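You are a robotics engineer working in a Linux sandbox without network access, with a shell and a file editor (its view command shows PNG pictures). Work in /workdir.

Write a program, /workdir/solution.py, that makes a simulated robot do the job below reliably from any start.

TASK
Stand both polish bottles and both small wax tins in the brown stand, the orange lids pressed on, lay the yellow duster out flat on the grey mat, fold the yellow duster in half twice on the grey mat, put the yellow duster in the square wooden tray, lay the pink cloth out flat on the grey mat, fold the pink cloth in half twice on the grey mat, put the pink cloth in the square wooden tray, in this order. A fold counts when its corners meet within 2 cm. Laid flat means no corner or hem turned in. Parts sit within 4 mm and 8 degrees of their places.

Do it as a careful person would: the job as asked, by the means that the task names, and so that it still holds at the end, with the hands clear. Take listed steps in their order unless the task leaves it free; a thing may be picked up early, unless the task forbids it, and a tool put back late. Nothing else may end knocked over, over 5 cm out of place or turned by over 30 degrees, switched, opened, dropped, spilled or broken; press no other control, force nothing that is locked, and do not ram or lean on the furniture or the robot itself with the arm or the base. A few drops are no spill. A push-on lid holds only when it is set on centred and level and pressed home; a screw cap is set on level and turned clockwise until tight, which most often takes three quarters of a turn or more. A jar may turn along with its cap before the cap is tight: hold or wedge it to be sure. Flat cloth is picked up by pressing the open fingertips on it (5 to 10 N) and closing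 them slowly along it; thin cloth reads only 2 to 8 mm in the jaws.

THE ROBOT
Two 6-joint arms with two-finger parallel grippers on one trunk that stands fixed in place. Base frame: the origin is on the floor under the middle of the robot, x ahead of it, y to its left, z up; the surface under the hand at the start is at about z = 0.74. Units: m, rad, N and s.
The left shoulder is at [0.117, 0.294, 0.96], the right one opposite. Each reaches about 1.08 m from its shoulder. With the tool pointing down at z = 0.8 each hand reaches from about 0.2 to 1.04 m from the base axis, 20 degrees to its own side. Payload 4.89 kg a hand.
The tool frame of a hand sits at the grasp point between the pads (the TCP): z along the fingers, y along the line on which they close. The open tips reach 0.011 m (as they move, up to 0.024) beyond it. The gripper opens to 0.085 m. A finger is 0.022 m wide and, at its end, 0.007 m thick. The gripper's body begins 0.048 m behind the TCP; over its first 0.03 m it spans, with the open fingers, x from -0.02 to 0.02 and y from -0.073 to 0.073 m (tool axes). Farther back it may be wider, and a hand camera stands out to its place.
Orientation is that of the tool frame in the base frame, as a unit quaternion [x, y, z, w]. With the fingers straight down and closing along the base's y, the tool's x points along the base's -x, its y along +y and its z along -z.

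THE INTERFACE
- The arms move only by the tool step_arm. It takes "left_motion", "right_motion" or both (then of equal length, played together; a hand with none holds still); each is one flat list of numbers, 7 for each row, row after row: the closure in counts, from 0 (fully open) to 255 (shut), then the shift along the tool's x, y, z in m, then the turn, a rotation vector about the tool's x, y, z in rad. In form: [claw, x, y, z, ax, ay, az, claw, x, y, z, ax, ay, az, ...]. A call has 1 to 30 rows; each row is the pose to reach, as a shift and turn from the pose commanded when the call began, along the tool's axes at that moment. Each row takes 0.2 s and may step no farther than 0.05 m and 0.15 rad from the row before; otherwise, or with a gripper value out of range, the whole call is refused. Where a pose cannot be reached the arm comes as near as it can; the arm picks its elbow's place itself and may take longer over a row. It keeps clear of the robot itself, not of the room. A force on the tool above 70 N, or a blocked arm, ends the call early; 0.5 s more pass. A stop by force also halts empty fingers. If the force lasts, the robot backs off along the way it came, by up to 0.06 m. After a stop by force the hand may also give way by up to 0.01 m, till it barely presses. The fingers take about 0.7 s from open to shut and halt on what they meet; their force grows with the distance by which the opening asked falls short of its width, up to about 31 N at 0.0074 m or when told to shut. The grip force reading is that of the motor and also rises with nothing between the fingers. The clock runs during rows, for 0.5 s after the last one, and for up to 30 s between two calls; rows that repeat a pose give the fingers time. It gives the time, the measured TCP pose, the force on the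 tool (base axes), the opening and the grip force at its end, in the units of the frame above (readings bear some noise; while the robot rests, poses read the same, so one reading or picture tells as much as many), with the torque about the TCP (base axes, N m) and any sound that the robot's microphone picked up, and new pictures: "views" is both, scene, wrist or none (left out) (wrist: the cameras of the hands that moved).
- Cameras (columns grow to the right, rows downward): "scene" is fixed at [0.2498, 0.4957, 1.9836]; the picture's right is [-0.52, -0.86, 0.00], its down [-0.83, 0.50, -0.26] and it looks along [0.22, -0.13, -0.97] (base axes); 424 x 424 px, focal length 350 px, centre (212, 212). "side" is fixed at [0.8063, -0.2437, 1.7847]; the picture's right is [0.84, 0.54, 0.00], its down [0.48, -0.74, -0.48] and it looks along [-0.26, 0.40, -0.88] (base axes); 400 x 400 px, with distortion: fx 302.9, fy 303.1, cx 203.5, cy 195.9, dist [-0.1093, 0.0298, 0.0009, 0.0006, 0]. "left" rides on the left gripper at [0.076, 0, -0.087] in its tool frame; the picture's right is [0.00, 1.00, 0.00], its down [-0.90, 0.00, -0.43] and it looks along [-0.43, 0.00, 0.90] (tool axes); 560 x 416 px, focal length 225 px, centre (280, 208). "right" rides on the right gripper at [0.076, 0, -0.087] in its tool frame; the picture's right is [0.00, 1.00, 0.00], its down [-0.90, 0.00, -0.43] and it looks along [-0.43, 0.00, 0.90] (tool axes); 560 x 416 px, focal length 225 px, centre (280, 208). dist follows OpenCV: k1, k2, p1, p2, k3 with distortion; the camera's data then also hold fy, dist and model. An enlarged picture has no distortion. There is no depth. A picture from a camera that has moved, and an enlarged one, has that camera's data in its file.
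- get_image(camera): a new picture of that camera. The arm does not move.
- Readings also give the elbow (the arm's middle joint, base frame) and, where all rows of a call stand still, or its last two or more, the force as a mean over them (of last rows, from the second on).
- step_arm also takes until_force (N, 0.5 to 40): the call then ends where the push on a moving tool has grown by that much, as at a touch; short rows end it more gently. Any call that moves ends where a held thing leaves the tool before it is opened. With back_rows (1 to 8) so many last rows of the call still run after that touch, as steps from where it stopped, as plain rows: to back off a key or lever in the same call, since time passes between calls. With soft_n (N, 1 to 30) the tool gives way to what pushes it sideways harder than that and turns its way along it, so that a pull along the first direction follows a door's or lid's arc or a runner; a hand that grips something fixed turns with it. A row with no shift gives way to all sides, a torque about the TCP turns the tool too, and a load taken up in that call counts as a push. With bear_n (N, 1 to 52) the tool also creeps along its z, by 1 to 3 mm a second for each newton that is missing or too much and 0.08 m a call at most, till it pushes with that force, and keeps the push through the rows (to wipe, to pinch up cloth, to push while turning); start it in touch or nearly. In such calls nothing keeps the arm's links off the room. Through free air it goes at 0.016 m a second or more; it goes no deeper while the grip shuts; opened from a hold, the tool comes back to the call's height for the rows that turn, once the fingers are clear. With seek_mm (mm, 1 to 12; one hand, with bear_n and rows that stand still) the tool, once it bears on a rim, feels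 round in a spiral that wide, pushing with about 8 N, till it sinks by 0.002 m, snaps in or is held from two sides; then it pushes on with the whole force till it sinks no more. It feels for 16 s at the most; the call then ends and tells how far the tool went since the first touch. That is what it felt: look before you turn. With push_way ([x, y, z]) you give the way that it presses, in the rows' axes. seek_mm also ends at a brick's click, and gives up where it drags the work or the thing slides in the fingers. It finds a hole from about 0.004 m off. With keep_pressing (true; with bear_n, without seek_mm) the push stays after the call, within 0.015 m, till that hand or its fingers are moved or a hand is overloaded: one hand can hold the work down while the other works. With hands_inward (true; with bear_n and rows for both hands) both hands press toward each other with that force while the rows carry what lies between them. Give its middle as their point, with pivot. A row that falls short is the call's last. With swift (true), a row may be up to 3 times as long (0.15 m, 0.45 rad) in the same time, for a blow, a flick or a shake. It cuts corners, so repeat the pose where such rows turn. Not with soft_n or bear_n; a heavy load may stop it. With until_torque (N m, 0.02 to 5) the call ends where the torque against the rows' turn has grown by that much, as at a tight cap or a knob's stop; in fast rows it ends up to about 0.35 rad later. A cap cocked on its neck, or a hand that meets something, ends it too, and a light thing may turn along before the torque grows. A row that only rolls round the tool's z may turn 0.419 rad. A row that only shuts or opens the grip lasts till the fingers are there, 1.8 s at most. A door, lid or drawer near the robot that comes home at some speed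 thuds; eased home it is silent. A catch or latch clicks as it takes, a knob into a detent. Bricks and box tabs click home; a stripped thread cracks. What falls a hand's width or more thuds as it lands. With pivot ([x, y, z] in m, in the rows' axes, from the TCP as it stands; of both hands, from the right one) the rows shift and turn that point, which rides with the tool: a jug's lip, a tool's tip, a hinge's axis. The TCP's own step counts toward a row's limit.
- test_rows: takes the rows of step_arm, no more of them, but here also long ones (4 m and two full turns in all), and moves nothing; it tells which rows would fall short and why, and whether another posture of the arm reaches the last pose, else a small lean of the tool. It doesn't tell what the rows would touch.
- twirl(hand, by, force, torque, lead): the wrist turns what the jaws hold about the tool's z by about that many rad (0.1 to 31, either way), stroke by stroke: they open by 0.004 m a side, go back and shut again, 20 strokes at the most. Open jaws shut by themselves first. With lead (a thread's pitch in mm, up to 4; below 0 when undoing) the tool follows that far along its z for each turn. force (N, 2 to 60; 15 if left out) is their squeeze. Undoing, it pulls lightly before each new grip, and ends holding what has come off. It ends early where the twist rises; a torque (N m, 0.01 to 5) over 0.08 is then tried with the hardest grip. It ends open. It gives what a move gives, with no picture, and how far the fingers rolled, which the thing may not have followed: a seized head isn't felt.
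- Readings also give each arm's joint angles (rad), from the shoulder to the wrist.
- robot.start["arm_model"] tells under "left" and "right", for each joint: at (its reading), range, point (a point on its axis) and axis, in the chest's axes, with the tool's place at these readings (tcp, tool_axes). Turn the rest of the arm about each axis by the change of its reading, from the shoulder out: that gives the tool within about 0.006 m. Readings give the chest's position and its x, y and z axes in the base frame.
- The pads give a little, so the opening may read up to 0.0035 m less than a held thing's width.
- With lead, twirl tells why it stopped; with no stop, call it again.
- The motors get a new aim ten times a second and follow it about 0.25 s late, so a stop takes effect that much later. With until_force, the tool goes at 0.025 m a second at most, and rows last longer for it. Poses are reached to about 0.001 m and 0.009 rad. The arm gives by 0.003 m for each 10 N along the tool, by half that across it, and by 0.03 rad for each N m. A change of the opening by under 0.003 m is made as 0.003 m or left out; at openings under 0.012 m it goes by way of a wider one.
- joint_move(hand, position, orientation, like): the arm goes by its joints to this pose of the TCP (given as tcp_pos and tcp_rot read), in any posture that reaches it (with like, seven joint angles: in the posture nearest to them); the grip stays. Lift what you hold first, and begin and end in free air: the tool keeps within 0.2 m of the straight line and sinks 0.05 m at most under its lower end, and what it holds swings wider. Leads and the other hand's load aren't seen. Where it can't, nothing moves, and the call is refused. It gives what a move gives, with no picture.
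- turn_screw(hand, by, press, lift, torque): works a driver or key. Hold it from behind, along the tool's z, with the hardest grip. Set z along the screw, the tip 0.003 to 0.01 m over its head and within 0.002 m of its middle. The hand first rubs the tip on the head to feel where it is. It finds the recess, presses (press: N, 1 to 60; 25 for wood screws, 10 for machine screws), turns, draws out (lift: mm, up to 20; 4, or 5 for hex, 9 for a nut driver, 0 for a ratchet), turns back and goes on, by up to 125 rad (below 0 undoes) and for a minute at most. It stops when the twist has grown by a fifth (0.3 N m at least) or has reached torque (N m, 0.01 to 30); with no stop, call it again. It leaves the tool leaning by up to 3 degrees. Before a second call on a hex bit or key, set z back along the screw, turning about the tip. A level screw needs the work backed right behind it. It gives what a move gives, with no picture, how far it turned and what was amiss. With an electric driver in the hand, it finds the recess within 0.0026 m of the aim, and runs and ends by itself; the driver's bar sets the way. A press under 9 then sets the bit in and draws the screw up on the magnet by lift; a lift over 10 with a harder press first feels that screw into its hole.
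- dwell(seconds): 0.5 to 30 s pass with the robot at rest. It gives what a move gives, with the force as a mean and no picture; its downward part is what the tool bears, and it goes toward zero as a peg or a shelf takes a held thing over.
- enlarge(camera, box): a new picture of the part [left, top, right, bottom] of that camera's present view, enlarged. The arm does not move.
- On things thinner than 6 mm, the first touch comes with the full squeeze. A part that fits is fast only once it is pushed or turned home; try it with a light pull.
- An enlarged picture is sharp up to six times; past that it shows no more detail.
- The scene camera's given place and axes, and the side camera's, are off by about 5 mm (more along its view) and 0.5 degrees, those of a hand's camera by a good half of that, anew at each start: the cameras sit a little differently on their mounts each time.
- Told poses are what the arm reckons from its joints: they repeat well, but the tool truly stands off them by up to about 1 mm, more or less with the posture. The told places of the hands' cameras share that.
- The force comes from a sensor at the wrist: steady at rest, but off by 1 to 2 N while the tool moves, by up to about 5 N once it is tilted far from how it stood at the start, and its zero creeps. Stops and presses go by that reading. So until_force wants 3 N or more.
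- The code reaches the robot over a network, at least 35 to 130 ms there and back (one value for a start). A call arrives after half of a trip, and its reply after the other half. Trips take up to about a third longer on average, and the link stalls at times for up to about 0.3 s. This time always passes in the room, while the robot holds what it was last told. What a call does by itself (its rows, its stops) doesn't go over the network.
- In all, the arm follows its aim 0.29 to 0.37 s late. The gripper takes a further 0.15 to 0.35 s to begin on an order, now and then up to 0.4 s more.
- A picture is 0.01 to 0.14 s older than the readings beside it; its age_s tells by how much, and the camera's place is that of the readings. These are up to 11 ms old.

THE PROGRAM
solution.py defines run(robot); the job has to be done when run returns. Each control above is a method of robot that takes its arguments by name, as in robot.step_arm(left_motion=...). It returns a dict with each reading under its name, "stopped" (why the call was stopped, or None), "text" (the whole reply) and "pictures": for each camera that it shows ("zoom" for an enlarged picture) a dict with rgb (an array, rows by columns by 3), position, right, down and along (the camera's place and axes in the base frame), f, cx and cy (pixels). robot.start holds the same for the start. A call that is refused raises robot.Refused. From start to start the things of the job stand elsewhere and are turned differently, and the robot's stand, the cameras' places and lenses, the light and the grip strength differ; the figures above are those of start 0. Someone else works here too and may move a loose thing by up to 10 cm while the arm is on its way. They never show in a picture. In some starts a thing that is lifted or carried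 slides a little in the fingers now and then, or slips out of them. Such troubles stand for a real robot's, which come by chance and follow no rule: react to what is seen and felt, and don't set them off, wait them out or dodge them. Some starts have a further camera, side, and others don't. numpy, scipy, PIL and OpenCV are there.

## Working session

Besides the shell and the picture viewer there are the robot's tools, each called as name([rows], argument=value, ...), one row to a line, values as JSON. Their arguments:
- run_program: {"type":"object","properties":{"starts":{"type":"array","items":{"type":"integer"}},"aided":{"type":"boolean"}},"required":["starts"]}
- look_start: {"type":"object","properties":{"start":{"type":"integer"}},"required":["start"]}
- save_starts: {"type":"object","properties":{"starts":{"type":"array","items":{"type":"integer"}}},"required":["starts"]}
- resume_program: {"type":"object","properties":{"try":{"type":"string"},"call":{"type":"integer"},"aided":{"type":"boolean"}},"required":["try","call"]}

Start 0 reads:
time: 0.0
left_tcp_pos: [0.4071, 0.4311, 1.063]
left_tcp_rot: [0.0, 1.0, 0.0, -0.001]
left_wrist_force: [0.0, 0.0, 0.0]
left_ft_torque: [0.0, 0.0, 0.0]
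left_finger_gap: 0.0851
left_grip_force: 0.2
left_joint angles: [-0.428, -0.408, 0.0, 2.094, 1.684, 1.571, -0.428]
left_elbow: [-0.0908, 0.3442, 1.3499]
right_tcp_pos: [0.4667, 0.0824, 1.0325]
right_tcp_rot: [0.0, 1.0, 0.0, 0.0]
right_wrist_force: [0.0, 0.0, 0.0]
right_ft_torque: [0.0, 0.0, 0.0]
right_finger_gap: 0.0851
right_grip_force: 0.0
right_joint angles: [0.681, 0.36, 0.0, 1.426, 1.785, 1.571, 0.681]
right_elbow: [0.1719, -0.321, 1.358]
chest position: [0.0001, 0.0, 0.9599]
chest axes: [[1.0, 0.0, 0.0], [0.0, 1.0, 0.0], [0.0, 0.0, 1.0]]
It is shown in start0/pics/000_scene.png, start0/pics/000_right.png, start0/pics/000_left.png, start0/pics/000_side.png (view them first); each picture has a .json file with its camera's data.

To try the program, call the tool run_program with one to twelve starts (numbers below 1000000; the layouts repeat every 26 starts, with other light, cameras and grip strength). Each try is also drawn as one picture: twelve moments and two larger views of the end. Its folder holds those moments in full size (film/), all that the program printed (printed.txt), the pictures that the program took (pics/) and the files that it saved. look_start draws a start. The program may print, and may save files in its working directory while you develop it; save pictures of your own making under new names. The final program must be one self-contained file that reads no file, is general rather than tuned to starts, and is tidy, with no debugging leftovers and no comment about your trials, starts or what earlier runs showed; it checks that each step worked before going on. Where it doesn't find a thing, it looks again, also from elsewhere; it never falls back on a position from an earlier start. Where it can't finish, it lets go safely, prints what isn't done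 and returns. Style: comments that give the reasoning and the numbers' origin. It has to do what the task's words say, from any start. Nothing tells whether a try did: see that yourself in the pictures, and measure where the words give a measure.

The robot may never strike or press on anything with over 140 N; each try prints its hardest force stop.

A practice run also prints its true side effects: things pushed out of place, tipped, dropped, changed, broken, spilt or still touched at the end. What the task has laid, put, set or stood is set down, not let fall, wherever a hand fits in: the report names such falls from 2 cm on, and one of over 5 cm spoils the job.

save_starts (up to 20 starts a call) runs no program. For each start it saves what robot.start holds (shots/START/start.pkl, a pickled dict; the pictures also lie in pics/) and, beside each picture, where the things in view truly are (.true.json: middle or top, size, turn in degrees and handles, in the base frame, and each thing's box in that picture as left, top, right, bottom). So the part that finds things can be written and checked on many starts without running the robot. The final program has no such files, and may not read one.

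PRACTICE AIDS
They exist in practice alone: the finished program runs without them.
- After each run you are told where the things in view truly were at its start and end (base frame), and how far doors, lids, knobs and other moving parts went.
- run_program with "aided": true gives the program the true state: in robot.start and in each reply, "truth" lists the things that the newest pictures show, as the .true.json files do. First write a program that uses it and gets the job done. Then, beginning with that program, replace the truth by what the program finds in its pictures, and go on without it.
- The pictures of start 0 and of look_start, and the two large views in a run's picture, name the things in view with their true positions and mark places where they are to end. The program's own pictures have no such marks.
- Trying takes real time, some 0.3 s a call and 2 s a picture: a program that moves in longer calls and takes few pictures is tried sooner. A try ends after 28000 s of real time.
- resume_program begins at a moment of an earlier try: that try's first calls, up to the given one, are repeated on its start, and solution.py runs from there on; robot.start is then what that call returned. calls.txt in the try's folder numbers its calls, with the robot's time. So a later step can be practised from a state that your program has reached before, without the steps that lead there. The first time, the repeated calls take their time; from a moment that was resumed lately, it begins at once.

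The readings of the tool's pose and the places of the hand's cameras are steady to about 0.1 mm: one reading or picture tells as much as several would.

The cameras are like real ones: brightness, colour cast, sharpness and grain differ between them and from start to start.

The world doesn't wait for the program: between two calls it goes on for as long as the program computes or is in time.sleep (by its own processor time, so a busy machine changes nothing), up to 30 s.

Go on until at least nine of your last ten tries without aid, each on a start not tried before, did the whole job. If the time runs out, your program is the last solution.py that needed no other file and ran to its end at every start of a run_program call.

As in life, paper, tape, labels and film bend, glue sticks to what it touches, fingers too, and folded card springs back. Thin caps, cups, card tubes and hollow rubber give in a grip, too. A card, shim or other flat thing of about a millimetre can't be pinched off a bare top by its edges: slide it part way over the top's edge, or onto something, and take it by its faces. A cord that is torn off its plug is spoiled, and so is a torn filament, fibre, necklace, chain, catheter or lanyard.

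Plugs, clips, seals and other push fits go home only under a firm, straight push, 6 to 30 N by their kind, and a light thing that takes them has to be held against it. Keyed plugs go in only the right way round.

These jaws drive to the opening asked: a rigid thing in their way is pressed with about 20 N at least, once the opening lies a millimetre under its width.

```bash
cd /workdir && ls -laR . | head -50 && cat start0/pics/*.json && nproc && free -g && python3 -c "import cv2, scipy, numpy; print(cv2.__version__, scipy.__version__, numpy.__version__)"; pip list 2>/dev/null
```

```text
.:
total 16
drwxr-xr-x  4 agent agent 4096 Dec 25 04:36 .
drwxr-xr-x 22 root  root  4096 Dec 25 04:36 ..
drwxr-xr-x  2 agent agent 4096 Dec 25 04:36 pics
drwxr-xr-x  3 agent agent 4096 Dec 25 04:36 start0

./pics:
total 8
drwxr-xr-x 2 agent agent 4096 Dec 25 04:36 .
drwxr-xr-x 4 agent agent 4096 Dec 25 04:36 ..

./start0:
total 12
drwxr-xr-x 3 agent agent 4096 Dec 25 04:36 .
drwxr-xr-x 4 agent agent 4096 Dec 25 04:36 ..
drwxr-xr-x 2 agent agent 4096 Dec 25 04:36 pics

./start0/pics:
total 1076
drwxr-xr-x 2 agent agent   4096 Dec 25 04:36 .
drwxr-xr-x 3 agent agent   4096 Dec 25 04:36 ..
-rw-r--r-- 1 agent agent    192 Jan  1  1970 000_left.json
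-rw-r--r-- 1 agent agent 297998 Jan  1  1970 000_left.png
-rw-r--r-- 1 agent agent    194 Jan  1  1970 000_right.json
-rw-r--r-- 1 agent agent 279944 Jan  1  1970 000_right.png
-rw-r--r-- 1 agent agent    197 Jan  1  1970 000_scene.json
-rw-r--r-- 1 agent agent 252066 Jan  1  1970 000_scene.png
-rw-r--r-- 1 agent agent    275 Jan  1  1970 000_side.json
-rw-r--r-- 1 agent agent 239744 Jan  1  1970 000_side.png
{"position": [0.3312, 0.4313, 1.1495], "right": [0.002, 1.0, 0.0], "down": [0.9031, -0.0019, 0.4294], "along": [0.4294, -0.0008, -0.9031], "f": 225.3, "cx": 280.0, "cy": 208.0, "age_s": 0.043}{"position": [0.3905, 0.0825, 1.1195], "right": [0.0019, 1.0, 0.0003], "down": [0.903, -0.0019, 0.4296], "along": [0.4296, -0.0005, -0.903], "f": 225.3, "cx": 280.0, "cy": 208.0, "age_s": 0.042}{"position": [0.2498, 0.4957, 1.9836], "right": [-0.5151, -0.8571, 0.0], "down": [-0.8276, 0.4973, -0.2601], "along": [0.223, -0.134, -0.9656], "f": 349.9, "cx": 212.0, "cy": 212.0, "age_s": 0.071}{"position": [0.8063, -0.2437, 1.7847], "right": [0.8408, 0.5414, 0.0], "down": [0.4753, -0.7381, -0.479], "along": [-0.2593, 0.4027, -0.8778], "f": 302.9, "cx": 203.5, "cy": 195.9, "fy": 303.1, "dist": [-0.1093, 0.0298, 0.0009, 0.0006, 0], "model": "radial", "age_s": 0.113}2
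               total        used        free      shared  buff/cache   available
Mem:               3           0           3           0           0           3
Swap:              0           0           0
4.12.0 1.16.1 2.3.5
```

View /workdir/start0/pics/000_scene.png

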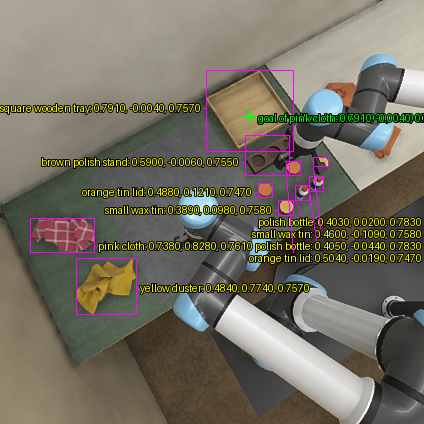

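View /workdir/start0/pics/000_side.png

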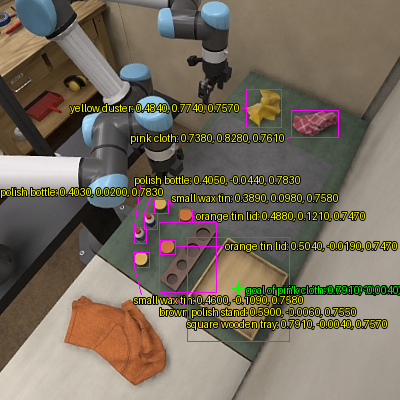

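View /workdir/start0/pics/000_left.png

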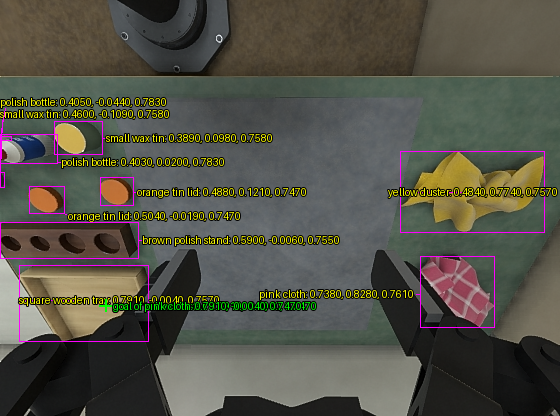

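View /workdir/start0/pics/000_right.png

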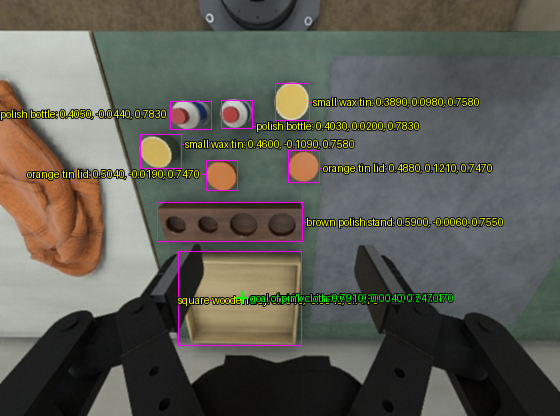

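save_starts(starts=[0,1,2,3,4,5,6,7,8,9,10,11,12])

```text
shots/0: start.pkl, pics/000_scene.true.json, pics/000_right.true.json, pics/000_left.true.json, pics/000_side.true.json
shots/1: start.pkl, pics/000_scene.true.json, pics/000_right.true.json, pics/000_left.true.json, pics/000_side.true.json
shots/2: start.pkl, pics/000_scene.true.json, pics/000_right.true.json, pics/000_left.true.json, pics/000_side.true.json
shots/3: start.pkl, pics/000_scene.true.json, pics/000_right.true.json, pics/000_left.true.json, pics/000_side.true.json
shots/4: start.pkl, pics/000_scene.true.json, pics/000_right.true.json, pics/000_left.true.json, pics/000_side.true.json
shots/5: start.pkl, pics/000_scene.true.json, pics/000_right.true.json, pics/000_left.true.json, pics/000_side.true.json
shots/6: start.pkl, pics/000_scene.true.json, pics/000_right.true.json, pics/000_left.true.json, pics/000_side.true.json
shots/7: start.pkl, pics/000_scene.true.json, pics/000_right.true.json, pics/000_left.true.json, pics/000_side.true.json
shots/8: start.pkl, pics/000_scene.true.json, pics/000_right.true.json, pics/000_left.true.json, pics/000_side.true.json
shots/9: start.pkl, pics/000_scene.true.json, pics/000_right.true.json, pics/000_left.true.json, pics/000_side.true.json
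shots/10: start.pkl, pics/000_scene.true.json, pics/000_right.true.json, pics/000_left.true.json, pics/000_side.true.json
shots/11: start.pkl, pics/000_scene.true.json, pics/000_right.true.json, pics/000_left.true.json, pics/000_side.true.json
shots/12: start.pkl, pics/000_scene.true.json, pics/000_right.true.json, pics/000_left.true.json, pics/000_side.true.json
```

save_starts(starts=[13,14,15,16,17,18,19,20,21,22,23,24,25])

```text
shots/13: start.pkl, pics/000_scene.true.json, pics/000_right.true.json, pics/000_left.true.json, pics/000_side.true.json
shots/14: start.pkl, pics/000_scene.true.json, pics/000_right.true.json, pics/000_left.true.json, pics/000_side.true.json
shots/15: start.pkl, pics/000_scene.true.json, pics/000_right.true.json, pics/000_left.true.json, pics/000_side.true.json
shots/16: start.pkl, pics/000_scene.true.json, pics/000_right.true.json, pics/000_left.true.json, pics/000_side.true.json
shots/17: start.pkl, pics/000_scene.true.json, pics/000_right.true.json, pics/000_left.true.json, pics/000_side.true.json
shots/18: start.pkl, pics/000_scene.true.json, pics/000_right.true.json, pics/000_left.true.json, pics/000_side.true.json
shots/19: start.pkl, pics/000_scene.true.json, pics/000_right.true.json, pics/000_left.true.json, pics/000_side.true.json
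shots/20: start.pkl, pics/000_scene.true.json, pics/000_right.true.json, pics/000_left.true.json, pics/000_side.true.json
shots/21: start.pkl, pics/000_scene.true.json, pics/000_right.true.json, pics/000_left.true.json, pics/000_side.true.json
shots/22: start.pkl, pics/000_scene.true.json, pics/000_right.true.json, pics/000_left.true.json, pics/000_side.true.json
shots/23: start.pkl, pics/000_scene.true.json, pics/000_right.true.json, pics/000_left.true.json, pics/000_side.true.json
shots/24: start.pkl, pics/000_scene.true.json, pics/000_right.true.json, pics/000_left.true.json, pics/000_side.true.json
shots/25: start.pkl, pics/000_scene.true.json, pics/000_right.true.json, pics/000_left.true.json, pics/000_side.true.json
```

```bash
cd /workdir && ls -R shots/0 && cat shots/0/pics/000_scene.true.json && python3 -c "
import pickle
d=pickle.load(open('shots/0/start.pkl','rb'))
for k,v in d.items():
    if k=='pictures':
        for c,p in v.items(): print(c,{a:(b.shape if a=='rgb' else b) for a,b in p.items()})
    else: print(k,':',v)
"
```

```text
shots/0:
pics
start.pkl

shots/0/pics:
000_left.json
000_left.png
000_left.true.json
000_right.json
000_right.png
000_right.true.json
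000_scene.json
000_scene.png
000_scene.true.json
000_side.json
000_side.png
000_side.true.json
{"time_s": 0.0, "things": [{"name": "small wax tin", "centre": [0.389, 0.098, 0.758], "size": [0.047, 0.047, 0.036], "yaw": -119.0, "tilt": 0, "foot_top_z": [0.74, 0.776], "box": [278, 200, 293, 215]}, {"name": "polish bottle", "centre": [0.403, 0.02, 0.783], "size": [0.034, 0.034, 0.087], "yaw": -70.0, "tilt": 0, "foot_top_z": [0.74, 0.827], "box": [295, 185, 309, 200]}, {"name": "small wax tin", "centre": [0.46, -0.109, 0.758], "size": [0.047, 0.047, 0.036], "yaw": 14.0, "tilt": 0, "foot_top_z": [0.74, 0.776], "box": [313, 157, 328, 166]}, {"name": "polish bottle", "centre": [0.405, -0.044, 0.783], "size": [0.034, 0.034, 0.087], "yaw": 100.0, "tilt": 0, "foot_top_z": [0.74, 0.827], "box": [309, 176, 323, 191]}, {"name": "orange tin lid", "centre": [0.504, -0.019, 0.747], "size": [0.052, 0.052, 0.014], "yaw": 24.0, "tilt": 0, "foot_top_z": [0.74, 0.753], "box": [286, 161, 300, 175]}, {"name": "orange tin lid", "centre": [0.488, 0.121, 0.747], "size": [0.052, 0.052, 0.014], "yaw": 47.0, "tilt": 0, "foot_top_z": [0.74, 0.753], "box": [258, 183, 272, 197]}, {"name": "yellow duster", "centre": [0.484, 0.774, 0.757], "corners": [[0.452, 0.685, 0.741], [0.518, 0.657, 0.745], [0.524, 0.866, 0.754], [0.417, 0.857, 0.769]], "top_z": 0.798, "own_corners": [[0.518, 0.657, 0.745], [0.52, 0.746, 0.741], [0.417, 0.857, 0.769], [0.557, 0.741, 0.741]], "lies_open": 0.23, "box": [76, 258, 136, 314]}, {"name": "grey mat", "top": [0.605, 0.405, 0.742], "size": [0.5, 0.55], "yaw": -90.0}, {"name": "cloth tray", "top": [0.791, -0.004, 0.747], "size": [0.236, 0.231], "yaw": -91.0}, {"name": "pink cloth", "centre": [0.738, 0.828, 0.761], "corners": [[0.64, 0.748, 0.754], [0.736, 0.739, 0.753], [0.809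, 0.874, 0.768], [0.774, 0.934, 0.741]], "top_z": 0.803, "own_corners": [[0.747, 0.925, 0.741], [0.729, 0.854, 0.741], [0.682, 0.793, 0.783], [0.725, 0.887, 0.741]], "lies_open": 0.23, "box": [30, 218, 94, 252]}, {"name": "brown polish stand", "centre": [0.59, -0.006, 0.755], "size": [0.252, 0.066, 0.03], "yaw": -90.0, "tilt": 0, "foot_top_z": [0.74, 0.77], "box": [245, 135, 289, 175]}, {"name": "square wooden tray", "centre": [0.791, -0.004, 0.757], "size": [0.25, 0.245, 0.035], "yaw": -91.0, "tilt": 0, "foot_top_z": [0.74, 0.775], "box": [206, 70, 293, 151]}]}stopped : None
text : time: 0.0
left_tcp_pos: [0.4071, 0.4311, 1.063]
left_tcp_rot: [0.0, 1.0, 0.0, -0.001]
left_wrist_force: [0.0, 0.0, 0.0]
left_ft_torque: [0.0, 0.0, 0.0]
left_finger_gap: 0.0851
left_grip_force: 0.2
left_joint angles: [-0.428, -0.408, 0.0, 2.094, 1.684, 1.571, -0.428]
left_elbow: [-0.0908, 0.3442, 1.3499]
right_tcp_pos: [0.4667, 0.0824, 1.0325]
right_tcp_rot: [0.0, 1.0, 0.0, 0.0]
right_wrist_force: [0.0, 0.0, 0.0]
right_ft_torque: [0.0, 0.0, 0.0]
right_finger_gap: 0.0851
right_grip_force: 0.0
right_joint angles: [0.681, 0.36, 0.0, 1.426, 1.785, 1.571, 0.681]
right_elbow: [0.1719, -0.321, 1.358]
chest position: [0.0001, 0.0, 0.9599]
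chest axes: [[1.0, 0.0, 0.0], [0.0, 1.0, 0.0], [0.0, 0.0, 1.0]]
time : 0.0
left_tcp_pos : [0.4071, 0.4311, 1.063]
left_tcp_rot : [0.0, 1.0, 0.0, -0.001]
left_wrist_force : [0.0, 0.0, 0.0]
left_ft_torque : [0.0, 0.0, 0.0]
left_finger_gap : 0.0851
left_grip_force : 0.2
left_joint angles : [-0.428, -0.408, 0.0, 2.094, 1.684, 1.571, -0.428]
left_elbow : [-0.0908, 0.3442, 1.3499]
right_tcp_pos : [0.4667, 0.0824, 1.0325]
right_tcp_rot : [0.0, 1.0, 0.0, 0.0]
right_wrist_force : [0.0, 0.0, 0.0]
right_ft_torque : [0.0, 0.0, 0.0]
right_finger_gap : 0.0851
right_grip_force : 0.0
right_joint angles : [0.681, 0.36, 0.0, 1.426, 1.785, 1.571, 0.681]
right_elbow : [0.1719, -0.321, 1.358]
chest position : [0.0001, 0.0, 0.9599]
chest axes : [[1.0, 0.0, 0.0], [0.0, 1.0, 0.0], [0.0, 0.0, 1.0]]
scene {'position': array([0.2498, 0.4957, 1.9836]), 'right': array([-0.5151, -0.8571,  0.    ]), 'down': array([-0.8276,  0.4973, -0.2601]), 'along': array([ 0.223 , -0.134 , -0.9656]), 'f': 349.9, 'cx': 212.0, 'cy': 212.0, 'age_s': 0.071, 'rgb': (424, 424, 3)}
right {'position': array([0.3905, 0.0825, 1.1195]), 'right': array([1.9e-03, 1.0e+00, 3.0e-04]), 'down': array([ 0.903 , -0.0019,  0.4296]), 'along': array([ 4.296e-01, -5.000e-04, -9.030e-01]), 'f': 225.3, 'cx': 280.0, 'cy': 208.0, 'age_s': 0.042, 'rgb': (416, 560, 3)}
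left {'position': array([0.3312, 0.4313, 1.1495]), 'right': array([0.002, 1.   , 0.   ]), 'down': array([ 0.9031, -0.0019,  0.4294]), 'along': array([ 4.294e-01, -8.000e-04, -9.031e-01]), 'f': 225.3, 'cx': 280.0, 'cy': 208.0, 'age_s': 0.043, 'rgb': (416, 560, 3)}
side {'position': array([ 0.8063, -0.2437,  1.7847]), 'right': array([0.8408, 0.5414, 0.    ]), 'down': array([ 0.4753, -0.7381, -0.479 ]), 'along': array([-0.2593,  0.4027, -0.8778]), 'f': 302.9, 'cx': 203.5, 'cy': 195.9, 'fy': 303.1, 'dist': array([-0.1093,  0.0298,  0.0009,  0.0006,  0.    ]), 'model': 'radial', 'age_s': 0.113, 'rgb': (400, 400, 3)}
arm_model : {'left': {'at': [-0.42795, -0.40806, 0.0, 2.09405, 1.68494, 1.57115, -0.42795], 'range': [[-2.96706, 2.96706], [-1.65806, 1.95477], [0.0, 0.0], [0.03491, 2.86234], [-1.15192, 4.76475], [-2.96706, 2.96706], [-3.05433, 3.05433]], 'point': [[0.06, 0.42, 0.0], [0.1173, 0.2944, 0.0], [0.1173, 0.2944, 0.0], [-0.0906, 0.3436, 0.3901], [0.2637, 0.5052, 0.3451], [0.3164, 0.3897, 0.3451], [0.4073, 0.4312, 0.245]], 'axis': [[0.0, 0.0, -1.0], [-0.4149, 0.9098, 0.0], [0.0, 0.0, 0.0], [-0.4149, 0.9098, 0.0], [0.4149, -0.9098, 0.0], [0.9098, 0.4149, -0.001], [0.001, 0.0001, 1.0]], 'slides': [False, False, False, False, False, False, False], 'tcp': [0.4072, 0.4312, 0.1029], 'tool_axes': [[-1.0, 0.0, 0.001], [0.0, 1.0, -0.0001], [-0.001, -0.0001, -1.0]]}, 'right': {'at': [0.6812, 0.35901, 0.0, 1.42593, 1.7846, 1.5701, 0.68103], 'range': [[-2.96706, 2.96706], [-1.65806, 1.95477], [0.0, 0.0], [0.03491, 2.86234], [-1.15192, 4.76475], [-2.96706, 2.96706], [-3.05433, 3.05433]], 'point': [[0.06, -0.42, 0.0], [-0.0269, -0.3128, 0.0], [-0.0269, -0.3128, 0.0], [0.1716, -0.3205, 0.3979], [0.4691, -0.0793, 0.3146], [0.3892, 0.0194, 0.3146], [0.4668, 0.0824, 0.2146]], 'axis': [[0.0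, 0.0, 1.0], [-0.6298, 0.7768, 0.0], [0.0, 0.0, 0.0], [-0.6298, 0.7768, 0.0], [0.6298, -0.7768, 0.0], [-0.7768, -0.6298, 0.0003], [-0.0006, 0.0003, -1.0]], 'slides': [False, False, False, False, False, False, False], 'tcp': [0.4667, 0.0824, 0.0725], 'tool_axes': [[-1.0, -0.0002, 0.0006], [-0.0002, 1.0, 0.0003], [-0.0006, 0.0003, -1.0]]}}
```

```bash
cd /workdir && mkdir -p tmp && cat > tmp/summ.py <<'E'
import pickle, json, glob, numpy as np
for s in range(26):
    d=pickle.load(open(f'shots/{s}/start.pkl','rb'))
    th={}
    for f in sorted(glob.glob(f'shots/{s}/pics/*.true.json')):
        for t in json.load(open(f))['things']:
            k=(t['name'],tuple(t.get('centre',t.get('top'))))
            th[k]=t
    print('== ',s, list(d['pictures']), 'L',d['left_tcp_pos'],'R',d['right_tcp_pos'], d['chest position'], 'scene',d['pictures']['scene']['position'], d['pictures']['scene']['rgb'].shape, d['pictures']['left']['f'])
    for k in sorted(th):
        t=th[k]
        if t['name']=='cloth tray': continue
        print('   ',t['name'],k[1],t.get('size',''),t.get('yaw',''),t.get('lies_open',''),t.get('top_z',''))
E
python3 tmp/summ.py | head -150
```

```text
==  0 ['scene', 'right', 'left', 'side'] L [0.4071, 0.4311, 1.063] R [0.4667, 0.0824, 1.0325] [0.0001, 0.0, 0.9599] scene [0.2498 0.4957 1.9836] (424, 424, 3) 225.3
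    brown polish stand (0.59, -0.006, 0.755) [0.252, 0.066, 0.03] -90.0  
    grey mat (0.605, 0.405, 0.742) [0.5, 0.55] -90.0  
    orange tin lid (0.488, 0.121, 0.747) [0.052, 0.052, 0.014] 47.0  
    orange tin lid (0.504, -0.019, 0.747) [0.052, 0.052, 0.014] 24.0  
    pink cloth (0.738, 0.828, 0.761)   0.23 0.803
    polish bottle (0.403, 0.02, 0.783) [0.034, 0.034, 0.087] -70.0  
    polish bottle (0.405, -0.044, 0.783) [0.034, 0.034, 0.087] 100.0  
    small wax tin (0.389, 0.098, 0.758) [0.047, 0.047, 0.036] -119.0  
    small wax tin (0.46, -0.109, 0.758) [0.047, 0.047, 0.036] 14.0  
    square wooden tray (0.791, -0.004, 0.757) [0.25, 0.245, 0.035] -91.0  
    yellow duster (0.484, 0.774, 0.757)   0.23 0.798
==  1 ['scene', 'right', 'left', 'side'] L [0.4407, 0.4739, 1.0084] R [0.556, -0.0728, 1.066] [0.0001, 0.0, 0.9601] scene [0.6638 0.2853 2.056 ] (424, 424, 3) 225.3
    brown polish stand (0.74, -0.206, 0.755) [0.252, 0.066, 0.03] -90.0  
    grey mat (0.755, 0.205, 0.742) [0.5, 0.55] -90.0  
    orange tin lid (0.567, -0.112, 0.747) [0.052, 0.052, 0.014] -169.0  
    orange tin lid (0.643, -0.133, 0.747) [0.052, 0.052, 0.014] -80.0  
    pink cloth (0.806, 0.578, 0.761)   0.24 0.808
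    polish bottle (0.575, -0.33, 0.783) [0.034, 0.034, 0.087] -5.0  
    polish bottle (0.591, -0.221, 0.783) [0.034, 0.034, 0.087] 154.0  
    small wax tin (0.478, -0.073, 0.758) [0.047, 0.047, 0.036] -165.0  
    small wax tin (0.49, -0.154, 0.758) [0.047, 0.047, 0.036] -113.0  
    yellow duster (0.531, 0.687, 0.758)   0.2 0.803
==  2 ['scene', 'right', 'left', 'side'] L [0.4114, 0.499, 1.0519] R [0.3813, 0.0727, 1.0796] [-0.0001, 0.0001, 0.9599] scene [0.7205 0.507  2.0626] (424, 424, 3) 225.3
    brown polish stand (0.54, 0.094, 0.755) [0.252, 0.066, 0.03] -90.0  
    grey mat (0.555, 0.505, 0.742) [0.5, 0.55] -90.0  
    orange tin lid (0.355, 0.215, 0.747) [0.052, 0.052, 0.014] -59.0  
    orange tin lid (0.371, 0.124, 0.747) [0.052, 0.052, 0.014] 146.0  
    pink cloth (0.63, 0.925, 0.757)   0.32 0.808
    polish bottle (0.431, 0.201, 0.783) [0.034, 0.034, 0.087] 89.0  
    polish bottle (0.447, 0.033, 0.783) [0.034, 0.034, 0.087] 118.0  
    small wax tin (0.302, -0.018, 0.758) [0.047, 0.047, 0.036] -65.0  
    small wax tin (0.421, -0.043, 0.758) [0.047, 0.047, 0.036] 47.0  
    yellow duster (0.408, 0.911, 0.761)   0.24 0.811
==  3 ['scene', 'right', 'left', 'side'] L [0.4808, 0.5471, 1.0018] R [0.5607, 0.0122, 1.0481] [0.0001, -0.0002, 0.9599] scene [0.7304 0.5875 1.9963] (424, 424, 3) 225.3
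    brown polish stand (0.59, -0.056, 0.755) [0.252, 0.066, 0.03] -90.0  
    grey mat (0.605, 0.355, 0.742) [0.5, 0.55] -90.0  
    orange tin lid (0.344, -0.177, 0.747) [0.052, 0.052, 0.014] -64.0  
    orange tin lid (0.494, 0.054, 0.747) [0.052, 0.052, 0.014] -16.0  
    pink cloth (0.734, 0.73, 0.763)   0.24 0.81
    polish bottle (0.378, 0.015, 0.783) [0.034, 0.034, 0.087] -159.0  
    polish bottle (0.44, -0.148, 0.783) [0.034, 0.034, 0.087] -51.0  
    small wax tin (0.399, -0.076, 0.758) [0.047, 0.047, 0.036] 14.0  
    small wax tin (0.496, -0.044, 0.758) [0.047, 0.047, 0.036] -74.0  
    square wooden tray (0.776, -0.075, 0.757) [0.25, 0.245, 0.035] -86.0  
    yellow duster (0.465, 0.808, 0.759)   0.19 0.797
==  4 ['scene', 'right', 'left', 'side'] L [0.5137, 0.2255, 1.0733] R [0.6537, -0.2261, 0.9841] [0.0002, 0.0, 0.96] scene [ 0.9928 -0.1636  1.997 ] (424, 424, 3) 225.3
    brown polish stand (0.84, -0.406, 0.755) [0.252, 0.066, 0.03] -90.0  
    grey mat (0.855, 0.005, 0.742) [0.5, 0.55] -90.0  
    orange tin lid (0.61, -0.313, 0.747) [0.052, 0.052, 0.014] 65.0  
    orange tin lid (0.751, -0.331, 0.747) [0.052, 0.052, 0.014] 87.0  
    pink cloth (0.995, 0.378, 0.759)   0.26 0.806
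    polish bottle (0.615, -0.437, 0.783) [0.034, 0.034, 0.087] -141.0  
    polish bottle (0.767, -0.455, 0.783) [0.034, 0.034, 0.087] 123.0  
    small wax tin (0.603, -0.519, 0.758) [0.047, 0.047, 0.036] -146.0  
    small wax tin (0.684, -0.509, 0.758) [0.047, 0.047, 0.036] 162.0  
    yellow duster (0.75, 0.447, 0.761)   0.19 0.806
==  5 ['scene', 'right', 'left', 'side'] L [0.3562, 0.5471, 1.0423] R [0.5603, 0.021, 1.0565] [-0.0, -0.0001, 0.9601] scene [0.3702 0.4909 1.9929] (424, 424, 3) 225.3
    brown polish stand (0.64, -0.006, 0.755) [0.252, 0.066, 0.03] -90.0  
    grey mat (0.655, 0.405, 0.742) [0.5, 0.55] -90.0  
    orange tin lid (0.41, 0.143, 0.748) [0.052, 0.052, 0.014] 135.0  
    orange tin lid (0.454, 0.053, 0.747) [0.052, 0.052, 0.014] 118.0  
    pink cloth (0.705, 0.827, 0.764)   0.23 0.809
    polish bottle (0.4, -0.1, 0.783) [0.034, 0.034, 0.087] 48.0  
    polish bottle (0.56, 0.097, 0.783) [0.034, 0.034, 0.087] -22.0  
    small wax tin (0.473, -0.028, 0.758) [0.047, 0.047, 0.036] -100.0  
    small wax tin (0.545, -0.06, 0.758) [0.047, 0.047, 0.036] 179.0  
    square wooden tray (0.85, -0.008, 0.757) [0.25, 0.245, 0.035] -93.0  
    yellow duster (0.46, 0.831, 0.759)   0.21 0.808
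==  6 ['scene', 'right', 'left', 'side'] L [0.4141, 0.4973, 1.0607] R [0.5587, 0.0443, 1.0487] [-0.0001, -0.0001, 0.9601] scene [0.9252 0.5372 1.9896] (424, 424, 3) 225.3
    brown polish stand (0.69, -0.006, 0.755) [0.252, 0.066, 0.03] -90.0  
    grey mat (0.705, 0.405, 0.742) [0.5, 0.55] -90.0  
    orange tin lid (0.44, 0.086, 0.747) [0.052, 0.052, 0.014] 97.0  
    orange tin lid (0.549, 0.114, 0.747) [0.052, 0.052, 0.014] 114.0  
    pink cloth (0.801, 0.846, 0.761)   0.26 0.799
    polish bottle (0.476, -0.011, 0.783) [0.034, 0.034, 0.087] -2.0  
    polish bottle (0.512, -0.097, 0.783) [0.034, 0.034, 0.087] -117.0  
    small wax tin (0.588, -0.115, 0.758) [0.047, 0.047, 0.036] 89.0  
    small wax tin (0.603, 0.023, 0.758) [0.047, 0.047, 0.036] 48.0  
    yellow duster (0.593, 0.851, 0.765)   0.16 0.826
==  7 ['scene', 'right', 'left', 'side'] L [0.6223, 0.2767, 1.021] R [0.6454, -0.2631, 1.0065] [-0.0001, -0.0, 0.9601] scene [ 0.4525 -0.1133  2.0155] (424, 424, 3) 225.3
    brown polish stand (0.64, -0.406, 0.755) [0.252, 0.066, 0.03] -90.0  
    grey mat (0.655, 0.005, 0.742) [0.5, 0.55] -90.0  
    orange tin lid (0.409, -0.283, 0.747) [0.052, 0.052, 0.014] 174.0  
    orange tin lid (0.506, -0.524, 0.747) [0.052, 0.052, 0.014] -77.0  
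    pink cloth (0.767, 0.444, 0.759)   0.24 0.798
    polish bottle (0.452, -0.454, 0.783) [0.034, 0.034, 0.087] -134.0  
    polish bottle (0.537, -0.301, 0.783) [0.034, 0.034, 0.087] 8.0  
    small wax tin (0.45, -0.382, 0.758) [0.047, 0.047, 0.036] -83.0  
    small wax tin (0.537, -0.423, 0.758) [0.047, 0.047, 0.036] -38.0  
    square wooden tray (0.836, -0.401, 0.757) [0.25, 0.245, 0.035] -89.0  
    yellow duster (0.509, 0.414, 0.761)   0.18 0.802
==  8 ['scene', 'right', 'left', 'side'] L [0.5261, 0.587, 0.9833] R [0.4648, 0.0936, 1.0161] [0.0001, -0.0001, 0.9601] scene [0.4931 0.4598 2.0282] (424, 424, 3) 225.3
    brown polish stand (0.64, 0.044, 0.755) [0.252, 0.066, 0.03] -90.0  
    grey mat (0.655, 0.455, 0.742) [0.5, 0.55] -90.0  
    orange tin lid (0.477, 0.132, 0.747) [0.052, 0.052, 0.014] 77.0  
    orange tin lid (0.512, -0.115, 0.747) [0.052, 0.052, 0.014] -13.0  
    pink cloth (0.723, 0.864, 0.757)   0.28 0.794
    polish bottle (0.484, 0.051, 0.783) [0.034, 0.034, 0.087] 161.0  
    polish bottle (0.549, -0.029, 0.783) [0.034, 0.034, 0.087] -20.0  
    small wax tin (0.386, -0.09, 0.758) [0.047, 0.047, 0.036] -70.0  
    small wax tin (0.393, 0.035, 0.758) [0.047, 0.047, 0.036] -5.0  
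    yellow duster (0.46, 0.867, 0.761)   0.19 0.805
==  9 ['scene', 'right', 'left', 'side'] L [0.4152, 0.57, 1.0459] R [0.4725, 0.0409, 0.9918] [-0.0001, -0.0, 0.9599] scene [0.7356 0.5694 2.0327] (424, 424, 3) 225.3
    brown polish stand (0.64, -0.006, 0.755) [0.252, 0.066, 0.03] -90.0  
    grey mat (0.655, 0.405, 0.742) [0.5, 0.55] -90.0  
    orange tin lid (0.432, -0.102, 0.747) [0.052, 0.052, 0.014] 65.0  
    orange tin lid (0.469, 0.096, 0.747) [0.052, 0.052, 0.014] 127.0  
    pink cloth (0.726, 0.82, 0.763)   0.24 0.81
    polish bottle (0.481, 0.022, 0.783) [0.034, 0.034, 0.087] -169.0  
    polish bottle (0.541, -0.034, 0.783) [0.034, 0.034, 0.087] -99.0  
    small wax tin (0.36, 0.072, 0.758) [0.047, 0.047, 0.036] 33.0  
    small wax tin (0.563, 0.095, 0.758) [0.047, 0.047, 0.036] -160.0  
    square wooden tray (0.831, -0.023, 0.757) [0.25, 0.245, 0.035] -90.0  
    yellow duster (0.475, 0.861, 0.761)   0.19 0.8
==  10 ['scene', 'right', 'left', 'side'] L [0.3329, 0.5049, 1.0137] R [0.5596, 0.0295, 1.0061] [0.0001, -0.0002, 0.96] scene [0.4569 0.5741 2.0492] (424, 424, 3) 225.3
    brown polish stand (0.54, 0.044, 0.755) [0.252, 0.066, 0.03] -90.0  
    grey mat (0.555, 0.455, 0.742) [0.5, 0.55] -90.0  
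    orange t-shirt (0.505, -0.294, 0.752)   0.37 0.79
    orange tin lid (0.314, 0.144, 0.747) [0.052, 0.052, 0.014] -77.0  
    orange tin lid (0.413, 0.136, 0.747) [0.052, 0.052, 0.014] -131.0  
    pink cloth (0.625, 0.862, 0.761)   0.26 0.801
    polish bottle (0.327, -0.102, 0.783) [0.034, 0.034, 0.087] 19.0  
    polish bottle (0.457, 0.028, 0.783) [0.034, 0.034, 0.087] 117.0  
    small wax tin (0.307, 0.07, 0.758) [0.047, 0.047, 0.036] -7.0  
    small wax tin (0.327, -0.027, 0.758) [0.047, 0.047, 0.036] 28.0  
    square wooden tray (0.74, 0.05, 0.757) [0.25, 0.245, 0.035] -86.0  
    yellow duster (0.39, 0.907, 0.761)   0.18 0.803
==  11 ['scene', 'right', 'left', 'side'] L [0.4672, 0.5118, 1.0168] R [0.4688, 0.0737, 1.0375] [0.0, 0.0001, 0.96] scene [0.7735 0.6873 1.9479] (424, 424, 3) 225.3
    brown polish stand (0.54, -0.006, 0.755) [0.252, 0.066, 0.03] -90.0  
    grey mat (0.555, 0.405, 0.742) [0.5, 0.55] -90.0  
    orange tin lid (0.335, 0.103, 0.747) [0.052, 0.052, 0.014] 129.0  
    orange tin lid (0.427, 0.105, 0.747) [0.052, 0.052, 0.014] 15.0  
    pink cloth (0.659, 0.849, 0.761)   0.24 0.804
    polish bottle (0.32, -0.119, 0.783) [0.034, 0.034, 0.087] 109.0  
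    polish bottle (0.47, -0.119, 0.783) [0.034, 0.034, 0.087] -13.0  
    small wax tin (0.433, -0.052, 0.758) [0.047, 0.047, 0.036] -59.0  
    small wax tin (0.449, 0.024, 0.758) [0.047, 0.047, 0.036] -178.0  
    square wooden tray (0.737, -0.024, 0.757) [0.25, 0.245, 0.035] -88.0  
    yellow duster (0.343, 0.834, 0.762)   0.18 0.806
==  12 ['scene', 'right', 'left', 'side'] L [0.3885, 0.4675, 1.073] R [0.4733, 0.0306, 1.0024] [-0.0002, -0.0, 0.9599] scene [0.3368 0.5441 2.0018] (424, 424, 3) 225.3
    brown polish stand (0.54, -0.006, 0.755) [0.252, 0.066, 0.03] -90.0  
    grey mat (0.555, 0.405, 0.742) [0.5, 0.55] -90.0  
    orange tin lid (0.349, 0.095, 0.747) [0.052, 0.052, 0.014] -157.0  
    orange tin lid (0.457, 0.097, 0.747) [0.052, 0.052, 0.014] -76.0  
    pink cloth (0.698, 0.807, 0.764)   0.2 0.806
    polish bottle (0.393, 0.013, 0.783) [0.034, 0.034, 0.087] 75.0  
    polish bottle (0.469, -0.026, 0.783) [0.034, 0.034, 0.087] 19.0  
    small wax tin (0.317, -0.019, 0.758) [0.047, 0.047, 0.036] -101.0  
    small wax tin (0.452, -0.115, 0.758) [0.047, 0.047, 0.036] 175.0  
```

```bash
cd /workdir && cat > tmp/mont.py <<'E'
import pickle, numpy as np, cv2
def mont(ims,nc):
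    h=max(i.shape[0] for i in ims); w=max(i.shape[1] for i in ims)
    nr=(len(ims)+nc-1)//nc
    o=np.zeros((nr*h,nc*w,3),np.uint8)
    for k,i in enumerate(ims): o[k//nc*h:k//nc*h+i.shape[0],k%nc*w:k%nc*w+i.shape[1]]=i
    return o
if __name__=='__main__':
    ims=[]
    for s in range(12):
        d=pickle.load(open(f'shots/{s}/start.pkl','rb'))
        ims.append(d['pictures']['scene']['rgb'])
    cv2.imwrite('tmp/m.png',mont(ims,4)[:,:,::-1])
E
python3 tmp/mont.py
```

```text
(no output)
```

View /workdir/tmp/m.png

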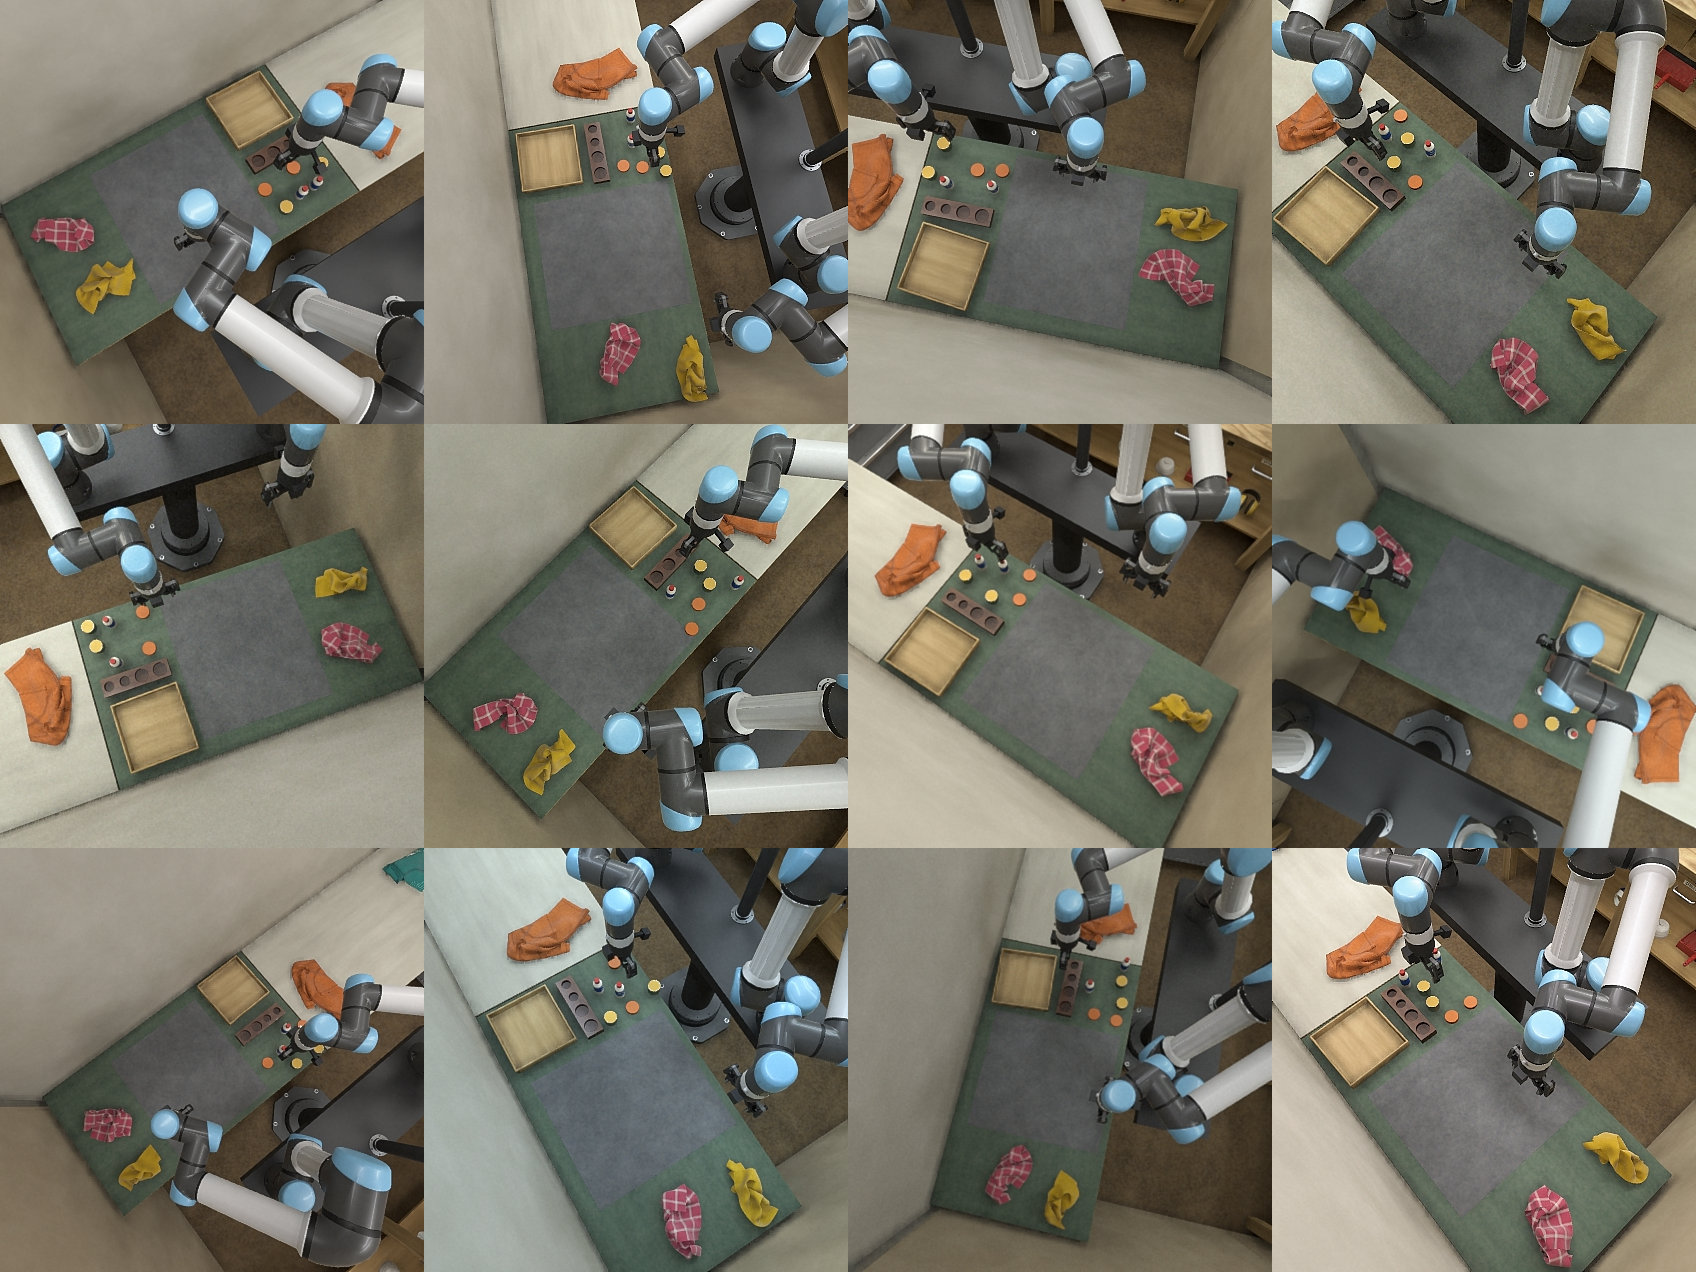

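```bash
cd /workdir && cat > tmp/summ.py <<'E'
import pickle, json, glob, numpy as np
def things(s):
    th={}
    for f in sorted(glob.glob(f'shots/{s}/pics/*.true.json')):
        for t in json.load(open(f))['things']:
            k=(t['name'],tuple(t.get('centre',t.get('top'))))
            th[k]=t
    return th
if __name__=='__main__':
  for s in range(26):
    d=pickle.load(open(f'shots/{s}/start.pkl','rb'))
    th=things(s)
    g=lambda n:[k[1] for k in th if k[0]==n]
    m=np.array(g('grey mat')[0])
    r=lambda n:[tuple(np.round(np.array(p)-m,3)[:2].tolist()) for p in g(n)]
    print(s,'side' in d['pictures'],'mat',m,'st',r('brown polish stand'),[t['yaw'] for k,t in th.items() if k[0]=='brown polish stand'],'tray',r('cloth tray'),'Y',r('yellow duster'),'P',r('pink cloth'), set(k[0] for k in th)-{'grey mat','brown polish stand','cloth tray','yellow duster','pink cloth','small wax tin','polish bottle','orange tin lid','square wooden tray'}, d['pictures']['left']['f'], d['pictures']['scene']['f'])
E
python3 tmp/summ.py
```

```text
0 True mat [0.605 0.405 0.742] st [(-0.015, -0.411)] [-90.0] tray [(0.186, -0.409)] Y [(-0.121, 0.369)] P [(0.133, 0.423)] set() 225.3 349.9
1 True mat [0.755 0.205 0.742] st [(-0.015, -0.411)] [-90.0] tray [(0.181, -0.422)] Y [(-0.224, 0.482)] P [(0.051, 0.373)] set() 225.3 327.8
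2 True mat [0.555 0.505 0.742] st [(-0.015, -0.411)] [-90.0] tray [(0.181, -0.409)] Y [(-0.147, 0.406)] P [(0.075, 0.42)] set() 225.3 365.9
3 True mat [0.605 0.355 0.742] st [(-0.015, -0.411)] [-90.0] tray [(0.171, -0.43)] Y [(-0.14, 0.453)] P [(0.129, 0.375)] set() 225.3 386.6
4 True mat [0.855 0.005 0.742] st [(-0.015, -0.411)] [-90.0] tray [(0.172, -0.399)] Y [(-0.105, 0.442)] P [(0.14, 0.373)] set() 225.3 337.8
5 True mat [0.655 0.405 0.742] st [(-0.015, -0.411)] [-90.0] tray [(0.195, -0.413)] Y [(-0.195, 0.426)] P [(0.05, 0.422)] set() 225.3 342.4
6 True mat [0.705 0.405 0.742] st [(-0.015, -0.411)] [-90.0] tray [(0.189, -0.437)] Y [(-0.112, 0.446)] P [(0.096, 0.441)] set() 225.3 345.8
7 True mat [0.655 0.005 0.742] st [(-0.015, -0.411)] [-90.0] tray [(0.181, -0.406)] Y [(-0.146, 0.409)] P [(0.112, 0.439)] set() 225.3 344.5
8 True mat [0.655 0.455 0.742] st [(-0.015, -0.411)] [-90.0] tray [(0.196, -0.418)] Y [(-0.195, 0.412)] P [(0.068, 0.409)] set() 225.3 280.2
9 True mat [0.655 0.405 0.742] st [(-0.015, -0.411)] [-90.0] tray [(0.176, -0.428)] Y [(-0.18, 0.456)] P [(0.071, 0.415)] set() 225.3 366.0
10 True mat [0.555 0.455 0.742] st [(-0.015, -0.411)] [-90.0] tray [(0.185, -0.405)] Y [(-0.165, 0.452)] P [(0.07, 0.407)] {'orange t-shirt'} 225.3 311.6
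11 True mat [0.555 0.405 0.742] st [(-0.015, -0.411)] [-90.0] tray [(0.182, -0.429)] Y [(-0.212, 0.429)] P [(0.104, 0.444)] set() 225.3 370.8
12 True mat [0.555 0.405 0.742] st [(-0.015, -0.411)] [-90.0] tray [(0.175, -0.392)] Y [(-0.185, 0.416)] P [(0.143, 0.402)] set() 225.3 342.0
13 True mat [0.855 0.005 0.742] st [] [] tray [(0.185, -0.428)] Y [(-0.143, 0.406)] P [(0.135, 0.385)] set() 225.3 389.7
14 True mat [0.605 0.355 0.742] st [(-0.015, -0.411)] [-90.0] tray [(0.163, -0.417)] Y [(-0.192, 0.454)] P [(0.022, 0.392)] set() 225.3 273.3
15 True mat [0.855 0.005 0.742] st [(-0.015, -0.411)] [-90.0] tray [(0.177, -0.422)] Y [(-0.123, 0.393)] P [(0.123, 0.386)] set() 225.3 351.3
16 True mat [0.555 0.455 0.742] st [(-0.015, -0.411)] [-90.0] tray [(0.172, -0.413)] Y [(-0.113, 0.439)] P [(0.127, 0.417)] set() 225.3 331.4
17 True mat [0.555 0.405 0.742] st [(-0.015, -0.411)] [-90.0] tray [(0.19, -0.406)] Y [(-0.118, 0.449)] P [(0.093, 0.445)] set() 225.3 341.9
18 True mat [0.705 0.355 0.742] st [(-0.015, -0.411)] [-90.0] tray [(0.181, -0.415)] Y [(-0.14, 0.418)] P [(0.064, 0.429)] set() 225.3 311.2
19 True mat [0.505 0.355 0.742] st [(-0.015, -0.411)] [-90.0] tray [(0.182, -0.42)] Y [(-0.128, 0.424)] P [(0.121, 0.45)] set() 225.3 339.6
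20 True mat [0.605 0.455 0.742] st [(-0.015, -0.411)] [-90.0] tray [(0.185, -0.431)] Y [(-0.105, 0.466)] P [(0.128, 0.378)] {'orange t-shirt'} 225.3 337.1
21 True mat [0.555 0.405 0.742] st [(-0.015, -0.411)] [-90.0] tray [(0.167, -0.422)] Y [(-0.144, 0.436)] P [(0.067, 0.409)] set() 225.3 330.8
22 True mat [0.655 0.455 0.742] st [(-0.015, -0.411)] [-90.0] tray [(0.176, -0.409)] Y [(-0.126, 0.468)] P [(0.121, 0.395)] set() 225.3 311.5
23 True mat [0.705 0.055 0.742] st [(-0.015, -0.411)] [-90.0] tray [(0.195, -0.399)] Y [(-0.147, 0.467)] P [(0.094, 0.379)] set() 225.3 319.7
24 True mat [0.555 0.455 0.742] st [(-0.015, -0.411)] [-90.0] tray [(0.187, -0.402)] Y [(-0.205, 0.454)] P [(0.106, 0.399)] set() 225.3 300.5
25 True mat [0.555 0.505 0.742] st [(-0.015, -0.411)] [-90.0] tray [(0.188, -0.428)] Y [(-0.125, 0.438)] P [(0.073, 0.421)] {'orange t-shirt'} 225.3 314.0
```

look_start(start=4)

```text
time: 0.0
left_tcp_pos: [0.5137, 0.2255, 1.0733]
left_tcp_rot: [-0.001, 1.0, 0.0, 0.0]
left_wrist_force: [0.0, 0.0, 0.0]
left_ft_torque: [0.0, 0.0, 0.0]
left_finger_gap: 0.0851
left_grip_force: 0.0
left_joint angles: [0.129, -0.024, 0.0, 1.773, 1.749, 1.571, 0.131]
left_elbow: [0.0488, 0.4139, 1.3852]
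right_tcp_pos: [0.6537, -0.2261, 0.9841]
right_tcp_rot: [0.0, 1.0, 0.0, 0.0]
right_wrist_force: [0.0, 0.0, 0.0]
right_ft_torque: [0.0, 0.0, 0.0]
right_finger_gap: 0.0851
right_grip_force: 0.1
right_joint angles: [0.099, 0.34, 0.0, 1.581, 1.922, 1.571, 0.099]
right_elbow: [0.2011, -0.3991, 1.361]
chest position: [0.0002, 0.0, 0.96]
chest axes: [[1.0, 0.0, 0.0], [0.0, 1.0, 0.0], [0.0, 0.0, 1.0]]
pictures: runs/003_start4/pics/000_scene.png, runs/003_start4/pics/000_right.png, runs/003_start4/pics/000_left.png, runs/003_start4/pics/000_side.png
```

```bash
cd /workdir && cat > tmp/m2.py <<'E'
import sys; sys.path.insert(0,'tmp')
from mont import *
ims=[]
for s in [4,2,19]:
    d=pickle.load(open(f'shots/{s}/start.pkl','rb'))
    for c in ['left','right','side']: ims.append(d['pictures'][c]['rgb'])
cv2.imwrite('tmp/m.png',mont(ims,3)[:,:,::-1])
E
python3 tmp/m2.py; cat shots/4/pics/000_scene.true.json | python3 -m json.tool | grep -A45 '"yellow duster"' | tr -d ' \n'
```

```text
"name":"yellowduster","centre":[0.75,0.447,0.761],"corners":[[0.699,0.366,0.741],[0.77,0.332,0.741],[0.809,0.508,0.768],[0.716,0.541,0.757]],"top_z":0.806,"own_corners":[[0.77,0.332,0.741],[0.776,0.414,0.741],[0.716,0.541,0.757],[
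```

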